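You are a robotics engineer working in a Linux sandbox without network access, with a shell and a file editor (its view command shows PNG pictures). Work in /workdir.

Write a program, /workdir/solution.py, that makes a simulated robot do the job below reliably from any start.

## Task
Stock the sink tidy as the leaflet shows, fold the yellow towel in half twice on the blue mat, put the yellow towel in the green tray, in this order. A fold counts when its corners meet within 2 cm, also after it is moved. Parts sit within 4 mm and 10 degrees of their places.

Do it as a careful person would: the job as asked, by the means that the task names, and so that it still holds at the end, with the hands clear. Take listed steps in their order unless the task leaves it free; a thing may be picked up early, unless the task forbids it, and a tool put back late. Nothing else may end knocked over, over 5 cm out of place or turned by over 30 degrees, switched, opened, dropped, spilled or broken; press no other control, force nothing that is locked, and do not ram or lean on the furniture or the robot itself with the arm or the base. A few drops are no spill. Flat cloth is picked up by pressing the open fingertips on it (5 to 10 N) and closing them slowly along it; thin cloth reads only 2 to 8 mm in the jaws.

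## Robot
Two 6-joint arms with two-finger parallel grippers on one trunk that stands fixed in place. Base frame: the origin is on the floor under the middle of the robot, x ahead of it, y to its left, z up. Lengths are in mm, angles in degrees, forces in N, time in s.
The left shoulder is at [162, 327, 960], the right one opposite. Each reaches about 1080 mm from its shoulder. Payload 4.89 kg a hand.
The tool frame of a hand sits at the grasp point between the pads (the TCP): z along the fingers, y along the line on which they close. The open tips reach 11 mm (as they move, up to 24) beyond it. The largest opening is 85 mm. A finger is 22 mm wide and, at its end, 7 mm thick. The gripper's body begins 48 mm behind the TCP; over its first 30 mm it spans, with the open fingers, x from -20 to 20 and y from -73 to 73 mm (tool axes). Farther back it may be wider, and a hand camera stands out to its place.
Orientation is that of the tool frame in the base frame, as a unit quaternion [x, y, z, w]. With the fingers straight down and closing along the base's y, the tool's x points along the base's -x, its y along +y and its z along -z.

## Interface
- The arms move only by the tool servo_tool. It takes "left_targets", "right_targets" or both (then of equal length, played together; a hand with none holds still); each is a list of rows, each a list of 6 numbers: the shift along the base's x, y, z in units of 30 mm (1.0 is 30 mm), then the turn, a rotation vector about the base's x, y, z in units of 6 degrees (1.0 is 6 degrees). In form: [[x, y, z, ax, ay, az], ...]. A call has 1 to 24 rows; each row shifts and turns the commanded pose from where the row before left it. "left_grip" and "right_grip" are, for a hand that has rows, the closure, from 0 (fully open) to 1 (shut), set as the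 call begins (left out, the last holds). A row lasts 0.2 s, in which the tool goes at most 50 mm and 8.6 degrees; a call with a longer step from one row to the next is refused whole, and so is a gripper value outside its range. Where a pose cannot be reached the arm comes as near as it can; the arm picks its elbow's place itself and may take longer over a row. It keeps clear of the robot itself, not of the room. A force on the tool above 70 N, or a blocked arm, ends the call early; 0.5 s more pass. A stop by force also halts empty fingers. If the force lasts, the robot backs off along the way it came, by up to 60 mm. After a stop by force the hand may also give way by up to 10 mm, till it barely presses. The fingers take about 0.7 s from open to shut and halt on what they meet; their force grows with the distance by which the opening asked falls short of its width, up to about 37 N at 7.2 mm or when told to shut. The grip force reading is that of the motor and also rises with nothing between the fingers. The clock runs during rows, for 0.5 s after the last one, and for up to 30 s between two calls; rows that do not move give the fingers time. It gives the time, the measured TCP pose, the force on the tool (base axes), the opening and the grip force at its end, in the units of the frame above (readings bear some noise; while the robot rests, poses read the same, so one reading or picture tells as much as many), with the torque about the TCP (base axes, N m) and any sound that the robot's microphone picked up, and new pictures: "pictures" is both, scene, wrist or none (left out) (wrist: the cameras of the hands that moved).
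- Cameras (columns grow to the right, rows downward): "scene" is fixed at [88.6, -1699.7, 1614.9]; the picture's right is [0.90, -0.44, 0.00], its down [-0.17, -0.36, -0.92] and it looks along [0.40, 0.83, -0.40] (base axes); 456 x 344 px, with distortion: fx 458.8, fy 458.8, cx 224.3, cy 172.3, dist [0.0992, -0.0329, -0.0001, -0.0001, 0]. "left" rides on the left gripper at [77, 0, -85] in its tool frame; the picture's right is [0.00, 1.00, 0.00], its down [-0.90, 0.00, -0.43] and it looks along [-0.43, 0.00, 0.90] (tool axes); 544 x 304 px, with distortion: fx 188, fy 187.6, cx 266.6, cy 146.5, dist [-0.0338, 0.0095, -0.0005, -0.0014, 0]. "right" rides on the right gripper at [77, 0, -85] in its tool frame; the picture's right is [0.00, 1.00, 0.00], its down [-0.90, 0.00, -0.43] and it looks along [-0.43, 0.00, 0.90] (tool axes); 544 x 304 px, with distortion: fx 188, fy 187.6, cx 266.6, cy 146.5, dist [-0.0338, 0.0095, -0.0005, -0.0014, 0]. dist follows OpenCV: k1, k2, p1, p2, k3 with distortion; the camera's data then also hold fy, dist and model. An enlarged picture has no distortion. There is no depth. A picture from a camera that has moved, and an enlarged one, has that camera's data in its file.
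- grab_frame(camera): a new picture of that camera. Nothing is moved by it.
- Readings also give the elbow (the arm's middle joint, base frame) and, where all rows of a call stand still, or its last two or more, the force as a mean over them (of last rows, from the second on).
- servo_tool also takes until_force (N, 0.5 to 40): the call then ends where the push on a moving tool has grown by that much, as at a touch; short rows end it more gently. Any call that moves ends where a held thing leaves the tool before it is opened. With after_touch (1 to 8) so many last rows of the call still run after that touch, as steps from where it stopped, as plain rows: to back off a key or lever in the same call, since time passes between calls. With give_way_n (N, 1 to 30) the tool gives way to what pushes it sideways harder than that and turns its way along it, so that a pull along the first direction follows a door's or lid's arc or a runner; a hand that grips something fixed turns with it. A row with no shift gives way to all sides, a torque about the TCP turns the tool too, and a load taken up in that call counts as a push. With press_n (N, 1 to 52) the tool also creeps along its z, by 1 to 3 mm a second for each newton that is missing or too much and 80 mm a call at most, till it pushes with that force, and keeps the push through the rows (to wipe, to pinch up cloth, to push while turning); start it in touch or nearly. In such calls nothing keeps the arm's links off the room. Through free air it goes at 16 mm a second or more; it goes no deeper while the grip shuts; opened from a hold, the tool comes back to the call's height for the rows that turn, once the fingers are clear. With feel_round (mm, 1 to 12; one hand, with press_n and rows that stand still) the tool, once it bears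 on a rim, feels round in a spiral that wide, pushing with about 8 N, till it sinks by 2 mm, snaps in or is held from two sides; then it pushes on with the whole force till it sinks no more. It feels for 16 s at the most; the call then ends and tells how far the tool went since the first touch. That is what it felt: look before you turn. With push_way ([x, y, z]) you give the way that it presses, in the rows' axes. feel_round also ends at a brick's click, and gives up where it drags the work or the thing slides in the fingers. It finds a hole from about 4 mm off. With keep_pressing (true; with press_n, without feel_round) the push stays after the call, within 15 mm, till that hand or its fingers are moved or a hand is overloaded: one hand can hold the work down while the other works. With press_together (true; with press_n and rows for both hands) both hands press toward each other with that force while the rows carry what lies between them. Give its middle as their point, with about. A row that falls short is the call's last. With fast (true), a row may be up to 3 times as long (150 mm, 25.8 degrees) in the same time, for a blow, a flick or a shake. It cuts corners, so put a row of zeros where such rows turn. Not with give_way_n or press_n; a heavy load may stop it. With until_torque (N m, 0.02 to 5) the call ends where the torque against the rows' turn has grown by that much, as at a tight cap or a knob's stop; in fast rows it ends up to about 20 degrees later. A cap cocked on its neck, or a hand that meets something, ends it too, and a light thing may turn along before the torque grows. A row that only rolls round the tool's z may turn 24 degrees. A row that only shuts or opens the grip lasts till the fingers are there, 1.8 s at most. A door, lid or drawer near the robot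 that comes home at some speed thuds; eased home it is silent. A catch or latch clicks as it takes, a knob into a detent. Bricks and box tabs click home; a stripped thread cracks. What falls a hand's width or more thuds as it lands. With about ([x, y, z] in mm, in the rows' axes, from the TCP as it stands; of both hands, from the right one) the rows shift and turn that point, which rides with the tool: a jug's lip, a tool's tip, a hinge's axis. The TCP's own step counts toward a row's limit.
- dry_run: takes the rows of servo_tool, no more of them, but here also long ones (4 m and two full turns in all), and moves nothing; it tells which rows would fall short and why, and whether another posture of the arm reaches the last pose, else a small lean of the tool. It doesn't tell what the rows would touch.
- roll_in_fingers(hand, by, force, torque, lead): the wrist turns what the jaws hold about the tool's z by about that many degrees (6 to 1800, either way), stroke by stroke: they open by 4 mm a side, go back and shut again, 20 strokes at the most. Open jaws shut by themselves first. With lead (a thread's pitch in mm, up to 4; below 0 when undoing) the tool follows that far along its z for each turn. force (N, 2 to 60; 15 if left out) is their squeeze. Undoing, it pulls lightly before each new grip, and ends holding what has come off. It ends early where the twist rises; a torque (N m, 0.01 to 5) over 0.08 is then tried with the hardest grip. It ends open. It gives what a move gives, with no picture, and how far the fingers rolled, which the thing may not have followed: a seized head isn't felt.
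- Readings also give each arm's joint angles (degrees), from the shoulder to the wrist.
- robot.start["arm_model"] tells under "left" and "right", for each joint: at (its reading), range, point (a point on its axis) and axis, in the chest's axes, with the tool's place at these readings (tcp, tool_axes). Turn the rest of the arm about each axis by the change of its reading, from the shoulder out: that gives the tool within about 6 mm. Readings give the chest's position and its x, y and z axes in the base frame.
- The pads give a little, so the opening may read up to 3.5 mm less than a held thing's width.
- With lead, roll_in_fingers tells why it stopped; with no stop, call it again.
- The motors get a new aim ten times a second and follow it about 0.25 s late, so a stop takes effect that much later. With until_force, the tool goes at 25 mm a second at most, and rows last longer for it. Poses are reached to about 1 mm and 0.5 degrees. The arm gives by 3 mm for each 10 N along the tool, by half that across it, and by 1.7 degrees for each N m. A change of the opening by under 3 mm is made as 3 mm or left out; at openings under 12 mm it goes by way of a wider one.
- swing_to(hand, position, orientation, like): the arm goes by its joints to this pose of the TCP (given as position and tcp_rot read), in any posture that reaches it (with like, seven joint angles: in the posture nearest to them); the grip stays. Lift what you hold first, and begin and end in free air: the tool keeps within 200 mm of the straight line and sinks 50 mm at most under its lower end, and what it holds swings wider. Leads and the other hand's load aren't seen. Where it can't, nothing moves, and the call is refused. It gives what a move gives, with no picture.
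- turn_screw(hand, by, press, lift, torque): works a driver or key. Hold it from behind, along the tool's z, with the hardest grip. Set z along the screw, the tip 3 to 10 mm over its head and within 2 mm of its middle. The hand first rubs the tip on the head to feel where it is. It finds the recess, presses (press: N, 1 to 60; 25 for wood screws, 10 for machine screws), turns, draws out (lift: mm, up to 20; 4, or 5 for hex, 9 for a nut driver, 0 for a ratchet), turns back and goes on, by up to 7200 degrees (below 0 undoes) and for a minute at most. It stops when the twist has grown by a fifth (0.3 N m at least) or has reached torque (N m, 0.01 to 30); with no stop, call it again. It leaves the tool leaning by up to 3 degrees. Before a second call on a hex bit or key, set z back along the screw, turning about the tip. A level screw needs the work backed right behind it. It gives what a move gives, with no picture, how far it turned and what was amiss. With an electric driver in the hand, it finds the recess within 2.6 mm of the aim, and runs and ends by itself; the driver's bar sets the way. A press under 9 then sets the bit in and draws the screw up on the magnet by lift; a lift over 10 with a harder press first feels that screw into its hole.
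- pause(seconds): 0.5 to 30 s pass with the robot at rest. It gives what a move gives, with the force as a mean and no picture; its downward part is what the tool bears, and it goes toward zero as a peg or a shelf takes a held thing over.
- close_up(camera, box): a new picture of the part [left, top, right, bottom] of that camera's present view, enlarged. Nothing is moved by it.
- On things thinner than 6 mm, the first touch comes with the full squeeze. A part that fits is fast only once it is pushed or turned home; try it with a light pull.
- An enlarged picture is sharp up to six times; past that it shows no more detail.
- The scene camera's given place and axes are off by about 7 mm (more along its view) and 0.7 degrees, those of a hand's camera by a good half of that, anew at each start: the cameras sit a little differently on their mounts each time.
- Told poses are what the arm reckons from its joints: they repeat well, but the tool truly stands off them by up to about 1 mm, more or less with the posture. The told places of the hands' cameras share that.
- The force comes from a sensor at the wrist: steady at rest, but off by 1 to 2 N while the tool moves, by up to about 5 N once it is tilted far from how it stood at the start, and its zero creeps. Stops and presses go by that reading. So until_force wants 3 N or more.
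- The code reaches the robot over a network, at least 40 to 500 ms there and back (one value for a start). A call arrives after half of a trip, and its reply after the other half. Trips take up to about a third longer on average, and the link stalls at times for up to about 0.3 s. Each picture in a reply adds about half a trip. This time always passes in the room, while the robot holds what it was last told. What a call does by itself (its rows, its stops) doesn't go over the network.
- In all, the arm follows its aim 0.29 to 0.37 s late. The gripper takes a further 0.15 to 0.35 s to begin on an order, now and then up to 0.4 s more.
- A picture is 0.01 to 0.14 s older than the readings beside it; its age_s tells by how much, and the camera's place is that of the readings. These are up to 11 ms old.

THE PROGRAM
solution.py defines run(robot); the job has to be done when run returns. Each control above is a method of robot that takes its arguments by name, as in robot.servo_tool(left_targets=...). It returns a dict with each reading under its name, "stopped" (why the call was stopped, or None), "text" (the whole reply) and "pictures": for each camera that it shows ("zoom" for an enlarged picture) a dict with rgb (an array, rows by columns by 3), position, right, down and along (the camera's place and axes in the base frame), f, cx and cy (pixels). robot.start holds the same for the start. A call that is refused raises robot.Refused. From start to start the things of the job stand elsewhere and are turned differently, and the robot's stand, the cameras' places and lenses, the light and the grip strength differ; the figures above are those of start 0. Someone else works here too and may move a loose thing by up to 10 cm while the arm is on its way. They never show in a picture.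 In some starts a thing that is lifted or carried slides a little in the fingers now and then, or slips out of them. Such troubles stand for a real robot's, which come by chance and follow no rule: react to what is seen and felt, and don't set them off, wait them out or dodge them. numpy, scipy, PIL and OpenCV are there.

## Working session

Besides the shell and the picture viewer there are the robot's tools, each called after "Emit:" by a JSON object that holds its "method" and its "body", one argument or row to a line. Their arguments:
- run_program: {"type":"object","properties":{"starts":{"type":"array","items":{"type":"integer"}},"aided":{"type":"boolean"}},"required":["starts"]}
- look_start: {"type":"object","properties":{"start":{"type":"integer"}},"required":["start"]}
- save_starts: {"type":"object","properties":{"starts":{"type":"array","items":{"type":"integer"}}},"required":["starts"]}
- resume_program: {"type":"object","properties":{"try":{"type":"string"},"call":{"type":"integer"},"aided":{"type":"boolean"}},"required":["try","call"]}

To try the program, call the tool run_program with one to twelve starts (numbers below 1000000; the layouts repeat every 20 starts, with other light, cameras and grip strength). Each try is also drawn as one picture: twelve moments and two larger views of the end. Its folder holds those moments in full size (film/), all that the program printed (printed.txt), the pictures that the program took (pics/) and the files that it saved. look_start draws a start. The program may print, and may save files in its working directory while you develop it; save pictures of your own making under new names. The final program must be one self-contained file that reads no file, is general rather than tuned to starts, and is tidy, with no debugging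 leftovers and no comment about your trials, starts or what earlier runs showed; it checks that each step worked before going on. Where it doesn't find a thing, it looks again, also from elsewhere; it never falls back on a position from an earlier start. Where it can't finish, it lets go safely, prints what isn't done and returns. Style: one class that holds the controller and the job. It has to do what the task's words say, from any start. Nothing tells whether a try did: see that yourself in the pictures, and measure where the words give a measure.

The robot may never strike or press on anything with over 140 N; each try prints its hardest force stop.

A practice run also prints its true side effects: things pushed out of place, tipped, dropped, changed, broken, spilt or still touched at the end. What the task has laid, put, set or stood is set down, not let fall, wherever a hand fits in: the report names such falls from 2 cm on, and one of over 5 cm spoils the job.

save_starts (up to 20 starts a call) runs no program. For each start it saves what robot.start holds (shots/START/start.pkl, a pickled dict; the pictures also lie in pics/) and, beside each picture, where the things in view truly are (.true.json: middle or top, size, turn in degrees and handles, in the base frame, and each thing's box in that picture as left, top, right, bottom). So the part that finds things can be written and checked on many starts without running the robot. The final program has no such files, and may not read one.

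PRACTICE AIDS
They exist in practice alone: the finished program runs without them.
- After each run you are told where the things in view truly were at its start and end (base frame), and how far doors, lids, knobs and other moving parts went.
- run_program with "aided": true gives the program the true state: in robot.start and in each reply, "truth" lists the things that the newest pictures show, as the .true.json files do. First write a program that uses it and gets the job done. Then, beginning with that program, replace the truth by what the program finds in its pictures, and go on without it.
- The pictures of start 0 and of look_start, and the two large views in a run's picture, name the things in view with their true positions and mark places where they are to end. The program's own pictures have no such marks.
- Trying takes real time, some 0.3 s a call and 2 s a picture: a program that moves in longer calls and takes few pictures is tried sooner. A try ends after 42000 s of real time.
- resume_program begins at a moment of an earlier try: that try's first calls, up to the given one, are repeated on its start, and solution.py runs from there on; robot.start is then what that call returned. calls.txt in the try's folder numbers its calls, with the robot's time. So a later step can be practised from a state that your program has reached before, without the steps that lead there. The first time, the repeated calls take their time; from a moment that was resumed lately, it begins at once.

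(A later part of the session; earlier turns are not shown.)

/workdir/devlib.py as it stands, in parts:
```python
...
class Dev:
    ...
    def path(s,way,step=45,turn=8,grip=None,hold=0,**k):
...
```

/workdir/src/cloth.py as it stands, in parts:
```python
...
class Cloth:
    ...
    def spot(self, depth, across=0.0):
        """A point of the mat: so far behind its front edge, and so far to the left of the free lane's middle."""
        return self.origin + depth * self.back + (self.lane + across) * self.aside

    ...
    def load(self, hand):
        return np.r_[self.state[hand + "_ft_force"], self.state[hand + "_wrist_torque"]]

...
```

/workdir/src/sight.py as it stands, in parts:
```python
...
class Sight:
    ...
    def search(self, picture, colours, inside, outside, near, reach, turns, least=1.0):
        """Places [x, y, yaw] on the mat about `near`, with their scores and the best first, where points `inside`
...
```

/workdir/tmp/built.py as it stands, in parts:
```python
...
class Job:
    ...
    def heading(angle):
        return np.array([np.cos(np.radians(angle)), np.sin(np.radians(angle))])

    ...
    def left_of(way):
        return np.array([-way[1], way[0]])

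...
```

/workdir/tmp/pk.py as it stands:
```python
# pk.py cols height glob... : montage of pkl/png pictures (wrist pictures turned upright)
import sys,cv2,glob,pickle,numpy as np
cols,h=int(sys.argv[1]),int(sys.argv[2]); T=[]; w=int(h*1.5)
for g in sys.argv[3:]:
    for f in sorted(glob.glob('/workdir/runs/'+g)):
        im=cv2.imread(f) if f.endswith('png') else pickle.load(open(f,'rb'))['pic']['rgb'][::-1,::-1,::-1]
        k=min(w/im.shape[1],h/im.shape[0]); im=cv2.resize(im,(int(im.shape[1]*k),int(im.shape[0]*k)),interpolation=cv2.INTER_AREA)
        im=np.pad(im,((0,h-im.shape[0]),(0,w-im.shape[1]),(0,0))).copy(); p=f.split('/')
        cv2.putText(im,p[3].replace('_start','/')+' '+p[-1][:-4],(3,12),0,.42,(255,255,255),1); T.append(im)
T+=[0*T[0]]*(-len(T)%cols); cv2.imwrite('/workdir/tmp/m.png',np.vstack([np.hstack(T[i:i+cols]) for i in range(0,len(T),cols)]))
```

```bash
cd /workdir; for r in 063 065; do python3 tmp/car.py $r 2>&1 | grep -E "==|quad" | cut -c1-130; done; grep -n "def put_in_tray" -A22 tmp/cloth_N4.py 2>/dev/null | cut -c1-170; ls tmp/cloth_*; for r in 066 067 070; do grep -H "mv follow" runs/${r}_*/log.txt | awk -F: '{a[$1]=$0} END{for(k in a) print a[k]}' | sed -E 's/.*start([0-9]+).*\{(.*)\} \[.*/\1 \2/' | sort | tr '\n' ';'; echo; done
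```

```text
== 063_start320
   quad c1 [13, -138, 0] [213, 152] c2,c3,c0 [[-1, -2, 2], [3, -1, 15], [-5, 7, 10]] spread 15
   quad c1 [-39, -123, -10] [206, 151] c2,c3,c0 [[-2, -1, 2], [-2, -1, 15], [-7, 9, 6]] spread 15
   quad c1 [160, -388, 4] [215, 154] c2,c3,c0 [[-2, 0, 2], [5, 2, 13], [-5, 13, 7]] spread 16
== 063_start322
   quad c1 [26, -157, 0] [212, 150] c2,c3,c0 [[-2, -1, 8], [-1, 6, 19], [-4, 6, 22]] spread 23
   quad c1 [-37, -141, -8] [183, 150] c2,c3,c0 [[-3, -1, 1], [-7, 2, 8], [-8, 5, 6]] spread 11
   quad c1 [250, -342, 10] [219, 142] c2,c3,c0 [[-8, -11, -1], [-15, -12, -5], [-26, -11, -6]] spread 29
== 063_start324
   quad c1 [41, -174, 0] [210, 151] c2,c3,c0 [[-6, 0, 2], [1, -3, 10], [-2, 5, 8]] spread 11
   quad c1 [-33, -150, -33] [172, 151] c2,c3,c0 [[-8, -2, -1], [-17, -1, 12], [-15, 5, 8]] spread 21
   quad c1 [249, -178, 2] [220, 208] c2,c3,c0 [[190, -67, 2], [181, -87, 16], [176, -93, 17]] spread 202
== 063_start325
   quad c1 [5, -126, 0] [214, 151] c2,c3,c0 [[-4, 0, 2], [-5, 7, 8], [-9, 4, 11]] spread 15
   quad c1 [-34, -113, -3] [214, 150] c2,c3,c0 [[-4, -1, 1], [-7, 7, 8], [-11, 4, 10]] spread 15
   quad c1 [232, -392, 13] [220, 140] c2,c3,c0 [[-8, -4, -4], [-16, -2, -7], [-22, -7, -9]] spread 26
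== 063_start326
   quad c1 [29, -152, 1] [214, 150] c2,c3,c0 [[-4, -2, 5], [9, 5, 33], [5, 6, 29]] spread 34
   quad c1 [-36, -136, -18] [165, 151] c2,c3,c0 [[-4, -2, -1], [-8, -8, 14], [-7, -1, 8]] spread 18
== 063_start328
   quad c1 [12, -140, 0] [210, 152] c2,c3,c0 [[1, -4, 4], [14, -3, 16], [11, 3, 21]] spread 24
   quad c1 [-38, -121, -29] [178, 151] c2,c3,c0 [[-2, -4, 3], [-6, -4, 22], [-11, 3, 20]] spread 23
   quad c1 [36, -317, 31] [293, 176] c2,c3,c0 [[10, -5, -5], [219, 204, -13], [234, 225, -13]] spread 277
== 063_start329
   quad c1 [10, -147, 0] [215, 154] c2,c3,c0 [[-1, 0, 2], [10, -2, 12], [4, 8, 19]] spread 21
   quad c1 [-38, -126, -27] [204, 156] c2,c3,c0 [[-3, 0, 3], [-6, -3, 19], [-17, 7, 21]] spread 28
   quad c1 [167, -228, 0] [214, 194] c2,c3,c0 [[17, -3, 23], [203, -27, 16], [198, -43, 31]] spread 204
== 063_start333
   quad c1 [19, -146, 0] [212, 153] c2,c3,c0 [[-1, -3, 2], [5, 1, 13], [-4, 8, 11]] spread 15
   quad c1 [-32, -135, -7] [194, 153] c2,c3,c0 [[-1, -3, 2], [0, 1, 14], [-5, 8, 7]] spread 14
   quad c1 [-33, -135, -8] [194, 153] c2,c3,c0 [[1, -2, 2], [0, 1, 14], [-6, 7, 7]] spread 14
   quad c1 [-33, -135, -8] [194, 154] c2,c3,c0 [[0, -2, 2], [0, 1, 14], [-6, 7, 7]] spread 14
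   quad c1 [-33, -135, -8] [194, 154] c2,c3,c0 [[0, -2, 2], [0, 1, 14], [-6, 7, 7]] spread 14
== 063_start335
   quad c1 [5, -140, 0] [214, 151] c2,c3,c0 [[-4, 0, 2], [-4, 2, 12], [-8, 6, 11]] spread 15
   quad c1 [-35, -127, -7] [199, 151] c2,c3,c0 [[-4, -1, 1], [-8, 1, 7], [-10, 6, 4]] spread 12
   quad c1 [384, -228, 4] [217, 155] c2,c3,c0 [[-5, 0, 1], [-3, 6, 11], [-8, 19, 9]] spread 22
== 063_start338
   quad c1 [11, -148, 0] [213, 150] c2,c3,c0 [[-2, -4, 2], [2, -3, 10], [1, 0, 11]] spread 11
   quad c1 [-34, -126, -31] [186, 150] c2,c3,c0 [[-5, -4, 2], [-10, -2, 9], [-10, 0, 10]] spread 14
== 065_start362
   quad c1 [14, -150, 0] [208, 148] c2,c3,c0 [[-7, 0, 2], [0, -1, 9], [-3, 3, 9]] spread 10
   quad c1 [-39, -134, -12] [202, 149] c2,c3,c0 [[-6, 0, -2], [-6, 0, 9], [-7, 4, 7]] spread 11
   quad c1 [71, -342, 4] [216, 153] c2,c3,c0 [[-8, -3, 2], [5, 9, 13], [-3, 11, 13]] spread 20
== 065_start363
   quad c1 [-5, -152, 0] [210, 151] c2,c3,c0 [[-4, -5, 2], [3, -4, 8], [2, -3, 10]] spread 11
   quad c1 [-37, -142, -5] [207, 151] c2,c3,c0 [[-3, -5, 1], [1, -5, 8], [-1, -3, 8]] spread 9
   quad c1 [177, -408, 5] [218, 155] c2,c3,c0 [[3, 0, 2], [19, 1, 8], [19, 6, 9]] spread 22
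== 065_start364
   quad c1 [7, -155, 0] [212, 151] c2,c3,c0 [[-5, -4, 3], [-2, -3, 13], [-2, -1, 14]] spread 14
   quad c1 [-30, -142, 0] [211, 149] c2,c3,c0 [[-5, -4, 3], [-2, -2, 13], [-2, 0, 13]] spread 13
   quad c1 [147, -382, 4] [216, 153] c2,c3,c0 [[-5, -4, 3], [-6, 2, 10], [-5, 7, 9]] spread 13
== 065_start366
   quad c1 [11, -147, 0] [213, 151] c2,c3,c0 [[-2, -3, 2], [1, -6, 9], [0, -6, 11]] spread 13
   quad c1 [-35, -129, -10] [196, 150] c2,c3,c0 [[-1, -3, 1], [-3, -7, 8], [-4, -7, 10]] spread 13
   quad c1 [77, -334, 4] [216, 151] c2,c3,c0 [[4, 0, 2], [12, 2, 9], [12, 10, 8]] spread 18
== 065_start371
   quad c1 [22, -152, 0] [211, 132] c2,c3,c0 [[-2, 0, 4], [6, -7, 34], [-8, -4, 10]] spread 35
   quad c1 [-17, -150, 0] [207, 131] c2,c3,c0 [[-3, 0, 2], [8, -28, 20], [-10, -5, 5]] spread 35
   quad c1 [-35, -144, -15] [168, 137] c2,c3,c0 [[-2, -2, 0], [1, -32, 19], [-10, -4, -4]] spread 37
   quad c1 [75, -331, 4] [219, 144] c2,c3,c0 [[0, 2, 2], [8, -14, 33], [-17, 9, 0]] spread 47
== 065_start372
   quad c1 [17, -150, 0] [214, 150] c2,c3,c0 [[-2, -3, 2], [-4, 0, 9], [-6, 0, 11]] spread 13
   quad c1 [-37, -133, -3] [212, 150] c2,c3,c0 [[-2, -3, 2], [-5, 0, 10], [-7, 0, 12]] spread 14
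   quad c1 [382, -237, 4] [211, 158] c2,c3,c0 [[2, 0, 2], [-1, 3, 10], [-1, 18, 7]] spread 19
== 065_start373
   quad c1 [11, -150, 0] [213, 151] c2,c3,c0 [[-3, -2, 2], [4, -1, 10], [3, 1, 11]] spread 12
   quad c1 [-36, -137, -9] [196, 151] c2,c3,c0 [[-2, -3, 1], [-2, 1, 12], [-2, 2, 13]] spread 13
   quad c1 [-40, -135, -18] [191, 152] c2,c3,c0 [[-2, -3, 1], [-5, 3, 13], [-6, 4, 15]] spread 16
   quad c1 [58, -313, 4] [214, 153] c2,c3,c0 [[0, 1, 2], [14, 19, 10], [2, 17, 10]] spread 26
== 065_start378
   quad c1 [-4, -140, 0] [212, 151] c2,c3,c0 [[-4, -6, 2], [2, -1, 10], [-1, 0, 10]] spread 11
   quad c1 [-40, -130, -8] [205, 151] c2,c3,c0 [[-5, -7, 1], [-2, -2, 10], [-5, 0, 9]] spread 11
   quad c1 [106, -370, 4] [217, 154] c2,c3,c0 [[2, -3, 3], [10, 2, 10], [9, 11, 8]] spread 17
== 065_start379
   quad c1 [14, -151, 0] [216, 152] c2,c3,c0 [[0, -4, 1], [5, -17, 14], [-4, -3, 12]] spread 22
   quad c1 [-38, -129, -12] [215, 151] c2,c3,c0 [[-1, -4, 1], [-2, -17, 12], [-9, -4, 8]] spread 21
   quad c1 [129, -366, 4] [218, 151] c2,c3,c0 [[4, 1, 2], [6, -10, 10], [-3, 7, 5]] spread 20
649:    def put_in_tray(self):
650-        """Scoops up the four corners together and lays the hanging towel into the green tray."""
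651-        hand = "right"
652-        self.find_tray(hand)
653-        corners = self.jut_out(hand, self.spot(90, -50), -1)
654-        poses, last, way, skew = self.plan_carry(hand, corners[-1, -1], self.bearing(corners[1, 1] - corners[-1, -1]))
655-        self.scoop(hand, poses, 72)
656-        inward = self.unit(poses[-1, 4:])
657-        self.glide({hand: self.pose(poses[-1], TABLE, poses[-1, 3], -skew * self.left_of(inward))}, inward,
658-                   [(14, 75), (45, 150), (90, 240)], step=26)
659-        self.blocks["green tray"] = (*self.blocks["green tray"][:3], FOOT)
660-        self.lay({hand: last + [0, 0, 6, 0, 0, 0]}, way, 200)
661-        self.release({hand: last + [*28 * way, 0, 0, 0, 0]}, way, 18)
662-        self.find_quad(hand, self.blocks["green tray"][0])
663-
664-    def fold_towel(self):
665-        self.find_lane([(0, -WIDTH / 2, 0), (0, WIDTH / 2 + 12, 0), (DEPTH, WIDTH / 2 - 12, 0), (DEPTH, -WIDTH / 2 - 22, 0)])
666-        self.spread_out()
667-        self.fold_once(self.flatten())
668-        self.fold_twice()
tmp/cloth_F.py
tmp/cloth_L.py
tmp/cloth_M1.py
tmp/cloth_M2.py
tmp/cloth_M3.py
tmp/cloth_M4.py
tmp/cloth_M5.py
tmp/cloth_N1.py
tmp/cloth_N2.py
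tmp/cloth_N3.py
tmp/cloth_N4.py
tmp/cloth_N5.py
tmp/cloth_N6.py
tmp/cloth_R1.py
tmp/cloth_R2.py
tmp/cloth_old.py
380 'r': [771, -560, 834, -31, 27, 44];381 'r': [731, -555, 834, -38, 32, 41];383 'r': [1098, -60, 834, 51, 58, 23];385 'l': [575, -124, 830, 100, 5, -28], 'r': [611, -368, 830, 99, 0, 0];386 'r': [1017, -156, 834, 11, 15, 58];387 'r': [856, -536, 834, -32, 28, 44];388 'r': [741, -660, 834, -30, 26, 45];389 'l': [639, -272, 830, 11, 3, -3], 'r': [811, -229, 830, 11, -12, -3];391 'r': [678, -468, 834, -66, 48, 21];393 'r': [687, -451, 834, -75, 50, 13];395 'l': [636, -201, 830, 11, 0, 0], 'r': [813, -158, 830, 11, -11, -4];398 'r': [1057, -113, 834, 1, 27, 44];
385 'r': [699, -562, 839, -78, 51, 11];386 'r': [1016, -156, 839, 10, 15, 58];389 'r': [720, -556, 839, -51, 41, 32];395 'l': [641, -200, 830, 11, 0, 0], 'r': [813, -155, 830, 11, -11, -4];402 'l': [627, -299, 830, 9, 2, -3], 'r': [792, -260, 830, 9, -12, -3];404 'l': [897, -44, 1157, -45, 31, -17], 'r': [895, -312, 1157, 90, 16, 2];410 'r': [666, -644, 839, -57, 44, 28];412 'r': [790, -441, 839, -70, 49, 18];414 'r': [767, -486, 839, -48, 39, 35];416 'r': [723, -608, 839, -51, 40, 33];417 'l': [636, -255, 830, 8, 0, 0], 'r': [810, -220, 830, 8, -12, -3];418 'r': [1054, -119, 839, 1, 32, 58];
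420 'r': [771, -562, 839, -32, 27, 44];421 'l': [691, 22, 764, -90, 0, 0], 'r': [692, -241, 764, -90, 0, 0];423 'r': [1098, -58, 839, 51, 58, 23];425 'r': [701, -563, 839, -78, 51, 11];427 'l': [691, 15, 764, -90, 0, 0], 'r': [691, -247, 764, -90, 0, 0];428 'l': [643, -333, 839, 11, 7, -9], 'r': [813, -287, 830, 11, -8, -1];431 'l': [637, -311, 839, 11, 5, -6], 'r': [809, -264, 830, 11, -8, -2];433 'r': [684, -453, 839, -75, 50, 13];435 'r': [764, -331, 839, -76, 51, 12];436 'r': [721, -604, 839, -51, 40, 33];437 'r': [781, -460, 839, -49, 39, 34];439 'l': [692, 56, 764, -90, 0, 0], 'r': [692, -209, 764, -90, 0, 0];
```

```bash
cd /workdir; cat > tmp/c2.py <<'E'
# carry budget: c0-c1 (and c3-c1) in the quarter's frame on the mat, in the jaws, hanging, in the tray
import sys,re,ast,glob,numpy as np
R=[]
for run in sys.argv[1:]:
  for d in sorted(glob.glob(f'/workdir/runs/{run}*')):
    L=open(d+'/log.txt').read().split('\n'); P=lambda l: np.array(ast.literal_eval(re.search(r'(\[\[.*?\]\])',l)[1]))*1.
    tq=[l for l in L if l.startswith('QUAD put')]; k=[i for i,l in enumerate(L) if l.startswith('SHOT')]
    if not tq: continue
    k=k[-1]; M=P([l for l in L[:k] if l.startswith('SHEET')][-1]); Q=P([l for l in L[:k] if l.startswith('QUAD')][-1]); T=P([l for l in L if l.startswith('SHEET')][-1])
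    u=Q[0,:2]-Q[1,:2]; u/=np.linalg.norm(u); A=np.array([[u[1],-u[0]],u])
    q=ast.literal_eval(re.search(r"\{'r': (\[.*?\])",[l for l in L[:k] if l.startswith('  mv scoop')][-1])[1]); back=ast.literal_eval(re.sub(r'\s+',',',re.search(r'survey back (\[.*?\])',' '.join(L))[1].replace('[ ','[').replace(' ]',']').replace(' ]',']')).replace(',]',']'))
    ang=np.degrees(np.arctan2(q[5],q[4])-np.arctan2(back[1],back[0])-np.arctan2(A[0,1],A[0,0])); i=np.array([np.cos(np.radians(ang)),np.sin(np.radians(ang))]); l=np.array([-i[1],i[0]])
    sg=1 if abs((q[3]-np.degrees(np.arctan2(q[5],q[4]))+90+180)%360-180)<90 else -1
    def jaw(line):
        t={x[1]:np.array(x[2])*1. for x in ast.literal_eval(re.search(r"(\[\('.*?\)\])",line)[1])} if "('" in line else {}
        return [sg*(t[c]-t[1])[0]*l+(t[c]-t[1])[2]*i if c in t and 1 in t else np.full(2,np.nan) for c in(0,3)],t.get(1,[0,0,0])[2]
    J,dep=jaw(L[k]); Hh=jaw([l for l in L[k:] if l.startswith('HELD')][-1])[0]
    q=P(tq[0])[:,:2]; j=np.linalg.norm(q-T[1,:2],axis=1).argmin(); far=q[3-j]; e=sorted([far-q[x] for x in range(4) if x not in(j,3-j)],key=lambda v:-np.linalg.norm(v)); ax=np.array([v/np.linalg.norm(v) for v in e])
    m=A@(M[0]-M[1])[:2]; t=ax@(T[0]-T[1])[:2]; m3=A@(M[3]-M[1])[:2]; t3=ax@(T[3]-T[1])[:2]
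    row=[ang,M[1,0],dep,*m,*(J[0]-m),*(Hh[0]-J[0]),*(t-Hh[0]),*t,*(J[1]-m3),*(t3-J[1]),*t3]; R.append(row); print(d[14:17],d[-3:],' '.join(f'{x:5.0f}' for x in row))
print('        ',' '.join(f'{x:>5}' for x in 'ang n1 dep matA matB scA scB hgA hgB rlA rlB trA trB 3scA 3scB 3rlA 3rlB 3trA 3trB'.split()))
R=np.array(R); print('mean   ',' '.join(f'{x:5.1f}' for x in np.nanmean(R,0))); print('sd     ',' '.join(f'{x:5.1f}' for x in np.nanstd(R,0)))
E
python3 tmp/c2.py 066 067 070
```

```text
066 380    38   -41   -20    -2    -7    -9     4    -1     0    10    10    -2     7    -5     1     9     8     1     1
066 381    39   -39   -26    -9    -2    -4     4    -1     1     7    10    -6    12    -1    -0     7     9    -2     5
066 383     7   -43   -20     4   -12    -4     3     1     1    10    12    11     4    -4     1    11     9    14    -2
066 386     8   -39   -23     2    -0    -4     3    -1    -0     7     6     4     8    -5    -5     3     8    12     3
066 387    39   -41   -27    -8    -2    -3     4     0     0     8     6    -4     8    -3    -2     8     5     0     0
066 388    38   -39   -17    -1    -8     5    15     1     2    -3    -5     2     4     3     9     2     0     5     1
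066 391    39   -38   -13    -6     1   -17    -8     1    -0     8    13   -13     6   -15    -8     9    10   -13     1
066 393    38   -35   -27    -9     4    -6     8     1    -1     7     4    -7    14    -4     4     8     2    -3     7
066 398     6   -39   -26    -4    -2    -5     1    -1    -0     6     9    -4     8    -5    -5     5     7    -2     1
067 385    37   -31   -13    -8    -1   -15    -9     1     1    13    13   -10     3   -16   -13    14    10    -5    -2
067 386     6   -34   -18    -4     0     9    -1     1     1     1     6     7     7     9    -2     1     4     7    -0
067 389    37   -33   -27    -4     6     6     5     0     0     1     7     2    18     7     6     3     4     6    15
067 410    37   -38   -15    -4    -8     7    13     0     0     0    -2     4     3    10    14    -6    -9     4    -4
067 412    37   -37   -19     3    -7     8    13     0     0    -6     0     5     6     5     8    -2     2     9     3
067 414    37   -34   -13    -5    -5   -11    -1    -1     1     7     6    -9     1    -9    -6     7     7    -7    -3
067 416    38   -29    -9   -11    -2   -14    -6    -1    -1     6    26   -20    17    -1    -3     4    11    -6     6
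067 418     5   -31   -17    -2    -2     2    -4     1     1     2    12     3     7    -0    -6     2    11     1     2
070 420    37   -37   -13     3   -10    -6    -6     0     0     4    12     1    -4    -7   -10     3     9     1    -9
070 423     7   -42   -23     2   -10    -0     0    -1     2     9    12    10     4     1    -1     6     9     9    -1
070 425    37   -38   -19     1    -3   -15     2    -1    -1    12     8    -3     6   -13    -2    11     8    -1    -1
070 433    37   -29    -7    -7    -4   -15     7    -0    -1     9    12   -13    13   -14    -1     8    11   -11     6
070 435    37   -33   -16    -6     8   -15    -2     1    -0    14     5    -6    11   -10    -6    14     3    -1     3
070 436    37   -34   -15    -8     1   -11    -2     0     0    10     5   -10     4    -9    -5    10     6    -5    -4
070 437    37   -30   -18    -7     5    -8    -3    -1    -1     9     8    -7    10    -7    -3     6     6    -8     3
           ang    n1   dep  matA  matB   scA   scB   hgA   hgB   rlA   rlB   trA   trB  3scA  3scB  3rlA  3rlB  3trA  3trB
mean     29.7 -36.0 -18.4  -3.7  -2.6  -5.3   1.6  -0.0   0.2   6.3   8.1  -2.7   7.3  -4.0  -1.4   5.8   6.2   0.2   1.3
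sd       13.4   4.1   5.6   4.4   5.1   8.0   6.2   0.8   0.8   4.7   5.9   7.6   4.9   7.2   6.1   4.7   4.4   6.8   4.5
```

```bash
cd /workdir; for d in runs/070_start4{20,23,25,28,33,35,36,37} runs/067_start4{10,12,14,16,18}; do echo -n "${d:5} "; grep -E "^PINCH" $d/log.txt | python3 -c "
import sys,re
print([re.findall(r\"'r': \(.*?\], .*?\], ([\d.]+)\)\",l) for l in sys.stdin],end=' ')"; grep -E "^  jaws 0 " $d/log.txt | tail -4 | sed 's/  jaws 0//' | tr '\n' ' '; echo; done; python3 tmp/pk.py 3 300 '070_start428/*scoop.png' '070_start433/*scoop.png'
```

```text
070_start420 [['2.3'], ['2.3'], ['7.6']]  [(1.7, 39.9)]  [(3.1, 39.4)]  [(3.6, 39.3)] 
070_start423 [[], ['2.5'], []]  [(2.0, 36.2)]  [(2.5, 36.1)]  [(4.0, 35.6)] 
070_start425 [['3.2'], ['2.4'], ['7.6']]  [(2.0, 28.8)]  [(2.8, 29.0)]  [(4.4, 28.8)] 
070_start428 [['2.4'], ['2.4'], ['7.2']]  [(3.2, 21.5)]  [(3.2, 22.1)]  [(2.8, 21.5)]  [(3.2, 21.7)] 
070_start433 [['2.5'], ['2.5'], ['7.6']]  [(2.2, 38.3)]  [(2.5, 37.8)]  [(3.6, 37.7)] 
070_start435 [['2.0'], ['2.3'], ['2.7'], ['6.2']]  [(2.0, 37.0)]  [(2.7, 36.9)]  [(3.9, 36.9)] 
070_start436 [['2.9'], ['2.4'], ['7.2']]  [(1.9, 23.8)]  [(2.9, 23.7)]  [(4.5, 23.7)] 
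070_start437 [['2.4'], ['3.3'], ['6.3']]  [(1.5, 33.9)]  [(2.7, 34.1)]  [(3.9, 34.0)] 
067_start410 [['2.5'], ['3.6'], ['6.5']]  [(2.2, 40.0)]  [(2.5, 40.2)]  [(5.0, 11.4)] 
067_start412 [['2.3'], ['2.3'], ['7.2']]  [(2.0, 36.0)]  [(2.3, 36.4)]  [(5.2, 5.9)] 
067_start414 [['2.3'], ['2.3'], ['6.7']]  [(2.1, 24.5)]  [(2.7, 24.9)]  [(4.4, 25.1)] 
067_start416 [['2.4'], ['3.2'], ['6.4']]  [(2.0, 43.7)]  [(2.8, 43.8)]  [(3.6, 43.6)] 
067_start418 [[], ['4.5'], []]  [(2.1, 41.7)]  [(2.4, 41.5)]  [(3.8, 41.4)] 
```

View /workdir/tmp/m.png

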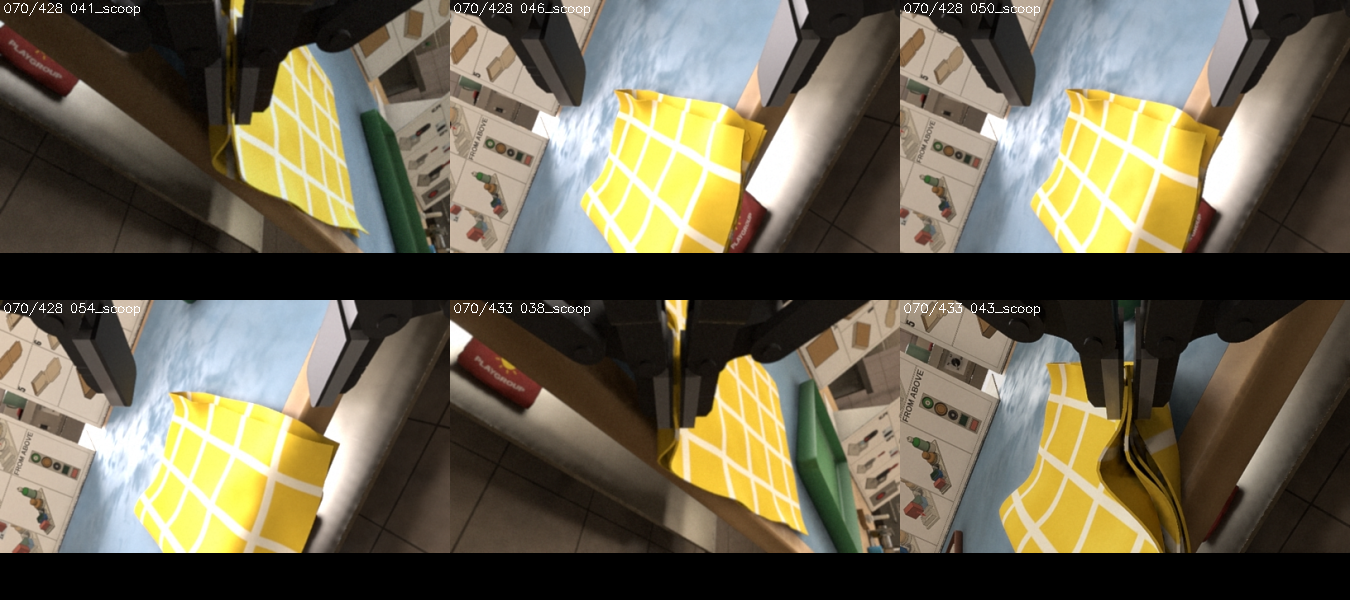

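```bash
cd /workdir; cat > tmp/mg.py <<'E'
# margins of the towel in the tray: tail side (along a, b) and open side
import sys,glob,pickle,re,ast,numpy as np
sys.path[:0]=['/workdir','/workdir/src']
from tidy import *
from cloth import *
class J(Motion,Sight,Tidy,Cloth): pass
for run in sys.argv[1:]:
  for d in sorted(glob.glob(f'runs/{run}*')):
    L=open(d+'/log.txt').read().split('\n'); tq=[l for l in L if l.startswith('QUAD put')]
    if not tq: continue
    D=pickle.load(open(sorted(glob.glob(d+'/[0-9]*.pkl'))[-1],'rb')); j=J(); vars(j).update(D['me']); t=[t for t in D['truth'] if t['name']=='linen tray'][0]
    c1=np.array([t for t in D['truth'] if t['name']=='yellow towel'][0]['own_corners'])[1,:2]
    q=np.array(ast.literal_eval(re.search(r'(\[\[.*?\]\])',tq[0])[1]))[:,:2]; W=j.spot(0)+q[:,:1]*j.back+q[:,1:]*j.aside-t['top'][:2]
    u=j.heading(j.blocks['green tray'][1]); A=np.array([u,j.left_of(u)]); W=W@A.T; W*=-np.sign(A@(c1-t['top'][:2]))
    print(d[5:8],d[-3:],'tail',np.round([132,99.5]-W.max(0)),'open',np.round([132,99.5]+W.min(0)))
E
python3 tmp/mg.py 066 067 070; cat tmp/fake3.py | cut -c1-220
```

```text
066 380 tail [16.  7.] open [27. 30.]
066 381 tail [17.  9.] open [25. 29.]
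066 383 tail [12. 19.] open [  9. -12.]
066 386 tail [-9.  4.] open [23. -6.]
066 387 tail [22.  9.] open [23. 30.]
066 388 tail [14.  4.] open [30. 27.]
066 391 tail [21.  9.] open [25. 30.]
066 393 tail [15.  1.] open [29. 35.]
066 398 tail [-11.   6.] open [ 29. -10.]
067 385 tail [19. 15.] open [28. 25.]
067 386 tail [-13.   8.] open [34. -4.]
067 389 tail [11.  4.] open [31. 29.]
067 410 tail [12. -3.] open [22. 25.]
067 412 tail [ 8. -6.] open [24. 22.]
067 414 tail [15.  6.] open [25. 27.]
067 416 tail [-5. -2.] open [35. 24.]
067 418 tail [-2. 13.] open [27. -1.]
070 420 tail [ 14. -10.] open [19. 24.]
070 423 tail [16. 23.] open [ 12. -14.]
070 425 tail [14. -0.] open [22. 18.]
070 433 tail [4. 8.] open [35. 28.]
070 435 tail [17. 15.] open [31. 28.]
070 436 tail [18. 10.] open [25. 23.]
070 437 tail [ 9. -3.] open [24. 28.]
# kinematic check of the cloth pipeline
import sys; sys.path[:0]=['/workdir','/workdir/src']
from cloth import *
import pickle,os
LAY=pickle.load(open('/workdir/tmp/layouts.pkl','rb'))
I=lambda a: np.round(a).astype(int).tolist()
class F(Motion,Sight,Cloth):
    def __init__(s,n,var=0):
        L=s.L=LAY[n]; s.var=var; short=n in(3,6,18); t=L['white sink tidy']; c=np.array(t['centre'][:2]); side=-s.heading(t['yaw']); g=L['linen tray']
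        s.C=np.array(L['yellow towel']['own_corners'])
        s.back=np.array([0,1.]) if short else np.array([1.,0]); s.aside=np.array([-s.back[1],s.back[0]]); s.near='right' if short else 'left'; s.origin=np.array([715,-230.]) if short else np.array([620,L['yellow towel'][
        s.blocks={'brown tray':(c+side*50,t['yaw'],(190,330),752),'tidy':(c,t['yaw'],(64,282),766),'soap':(c-s.heading(t['yaw']+90)*88,t['yaw'],(48,80),793),'brush':(c+s.heading(t['yaw']+90)*46,t['yaw'],(47,47),812),'bot
        for k,(d,h) in enumerate(((425,60),(450,120),(480,190),(510,270))): s.blocks[k]=(s.origin+s.back*(d+150),s.bearing(s.back),(300,1200),TABLE+h)
        s.Q={h:s.pose((430,470*SIDE[h]),1090) for h in HANDS}; s.state={h+k:v for h in HANDS for k,v in (('_finger_gap',4.5),('_grasp_force',30),('_ft_force',[0,0,0]),('_wrist_torque',[0,0,0]))}; s.mounts={h:(0,1) for h 
    def where(s,h): return s.Q[h].copy()
    def servo(s,**k):
        s.t+=0.8+0.2*max(len(v) for v in k.values() if isinstance(v,list))
        for h in HANDS:
            if h+'_targets' in k:
                r=np.sum(k[h+'_targets'],0); s.Q[h]=s.Q[h]+[*(r[:3]*30+TIP*np.radians(6)*np.array([-r[4],r[3],0])),0,-r[4]*6,r[3]*6]
                s.state[h+'_ft_force']=[0,0,10*('press_n' in k)]
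        return {'stopped':None}
    def move(s,ways,step=46,gap=None,rest=0,until_force=None,**k):
        if until_force: ways={h:[s.Q[h]+(w[0]-s.Q[h])*.55] for h,w in ways.items()}
        P=s.spread(ways,step); n=len(next(iter(P.values()))); g=gap if gap is not None else 4 if sys._getframe(2).f_code.co_name=='glide' else 30; s.t+=0.2*(n+rest)+0.6
        w=[(h[0],I([x.min() for x in s.room(h,P[h],g)])) for h in P]; ap=s.apart(*[P[h] if h in P else np.repeat(s.where(h)[None],n,0) for h in HANDS],g).min()
        f=sys._getframe(1); who=[]
        while f.f_code.co_name not in('fold_towel','<module>'): who.append(f.f_code.co_name); f=f.f_back
        why=[]
        for h in P:
            B,R,_=s.arm(h,P[h],g); keep=s.blocks
            for k in keep:
                s.blocks={k:keep[k]}; d=(s.distance(B[:,:-10])-R[:-10]).min(0)
                if d.min()<3: why.append((h[0],k,int(d.argmin())))
            s.blocks=keep
        rec=('/'.join(who[::-1][-3:]),{h[0]:I(ways[h][-1]) for h in ways},[x[1] for x in w],round(ap),why); s.all.append(rec)
        if (min(min(x[1]) for x in w)<3 and not(who[0]=='scoop' and not why and w[0][1][1]>3)) or ap<5: s.bad.append(rec)
        for h in ways: s.Q[h]=np.array(ways[h][-1]); s.state[h+'_ft_force']=[0,0,0]
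    def look(s,*a,**k): return None
    def calibrate(s,h): pass
    variant=eval(os.environ.get('V','0,56'))
    def snap(s,*a): return (0,0),1
    def margin(s,*a): return 0
    def check_fold(s,*a): pass
    def look_down(s,*a): return None
    def find_corners(s,p,m,half):
        b=s.bearing(s.back); return [(1.7,np.r_[s.C[1,:2],b+161,b+249])]
    def tips_of(s,*a): return [(s.C[0,:2],s.bearing(s.back)+4,60)] 
    def shove(s,hand,a,b):
        super().shove(hand,a,b); c,n=s.heading(-int(os.environ.get('R',4))); u=s.unit(b-a); s.P=(s.P-a-12*u)@np.array([[c,n],[-n,c]])+b-5*u
    def find_lane(s,*a):
        super().find_lane(*a); s.lanes=getattr(s,'lanes',[])+[I(s.spot(140))]
    def plan_carry(s,*a):
        r=super().plan_carry(*a); B,R,_=s.arm('right',r[2]+[0,0,28,0,0,0],22); s.plan=(I(r[2]),'way',round(s.bearing(r[3])),'lean',round(np.hypot(*r[2][4:])),'scoop',round(s.bearing(r[0][-1,4:])-s.bearing(s.back)),'low',

    def sight_tail(s,tail,way): return {h:p+way for h,p in tail.items()},0
    def find_outlines(s,hand,m,reach,whole=0):
        f=sys._getframe(2); who=f.f_code.co_name; s.no+=1
        box=lambda lo,hi,r,l: np.array([s.spot(*p) for p in ((lo,r),(lo,l),(hi,l),(hi,r))])
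        if who=='flatten':
            s.nc+=1; s.P=box(0,225,-145,145) if s.nc>1 or not s.var else box(0,225,-145,115)
            if s.nc==2: s.P=box(70,300,-145,145)
        elif who=='jut_out' and f.f_locals['attempt']==0:
            c,n=s.heading(SLANT); s.P=np.array([s.spot(*p) for p in np.array([(0,-145),(0,145*(f.f_locals['side']>0)),(200,145*(f.f_locals['side']>0)),(200,-145)])@np.array([[c,n],[-n,c]])+[BRINK-JUT+145*n,0]])
        elif who!='jut_out': s.P=box(0,200,0,140)
        r=s.lines(s.P[[0,1,2,3,0]],pitch=1)[0]
        if who=='jut_out': s.clear=getattr(s,'clear',[])+[round(s.distance(np.c_[r,np.full(len(r),742)]).min())]
        return [r]

    pass

    def find_end(s,hand,near,*a): return near,0

    def find_tip(s,hand,near,way,reach=40,chord=22):
        if chord==30: return s.tips_of()[0]
        d,a,f=[(110,-80,60),(160,-90,95),(70,-50,20),(150,-55,130)][s.var]
        return (s.spot(d,a),s.bearing(s.back)+f,90) if reach in(82,25) else (near,0,90)
    def find_tray(s,hand): s.look_over(hand,s.blocks['green tray'][0],280)
if __name__=='__main__':
  for a in sys.argv[1:]:
    n,var=map(int,(a+':0').split(':')[:2]); d=F(n,var); d.fold_towel(); d.put_in_tray()
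    strip=np.array([[*d.spot(x,y),0] for x in range(0,301,25) for y in (-145,145)])
    if 1: print(a,'lane',d.lanes,'free',round(d.distance(strip).min()),'t',round(d.t),d.clear,d.plan)
    for b in (d.all if a.endswith(':v') else d.bad): print('    ',*b)
```

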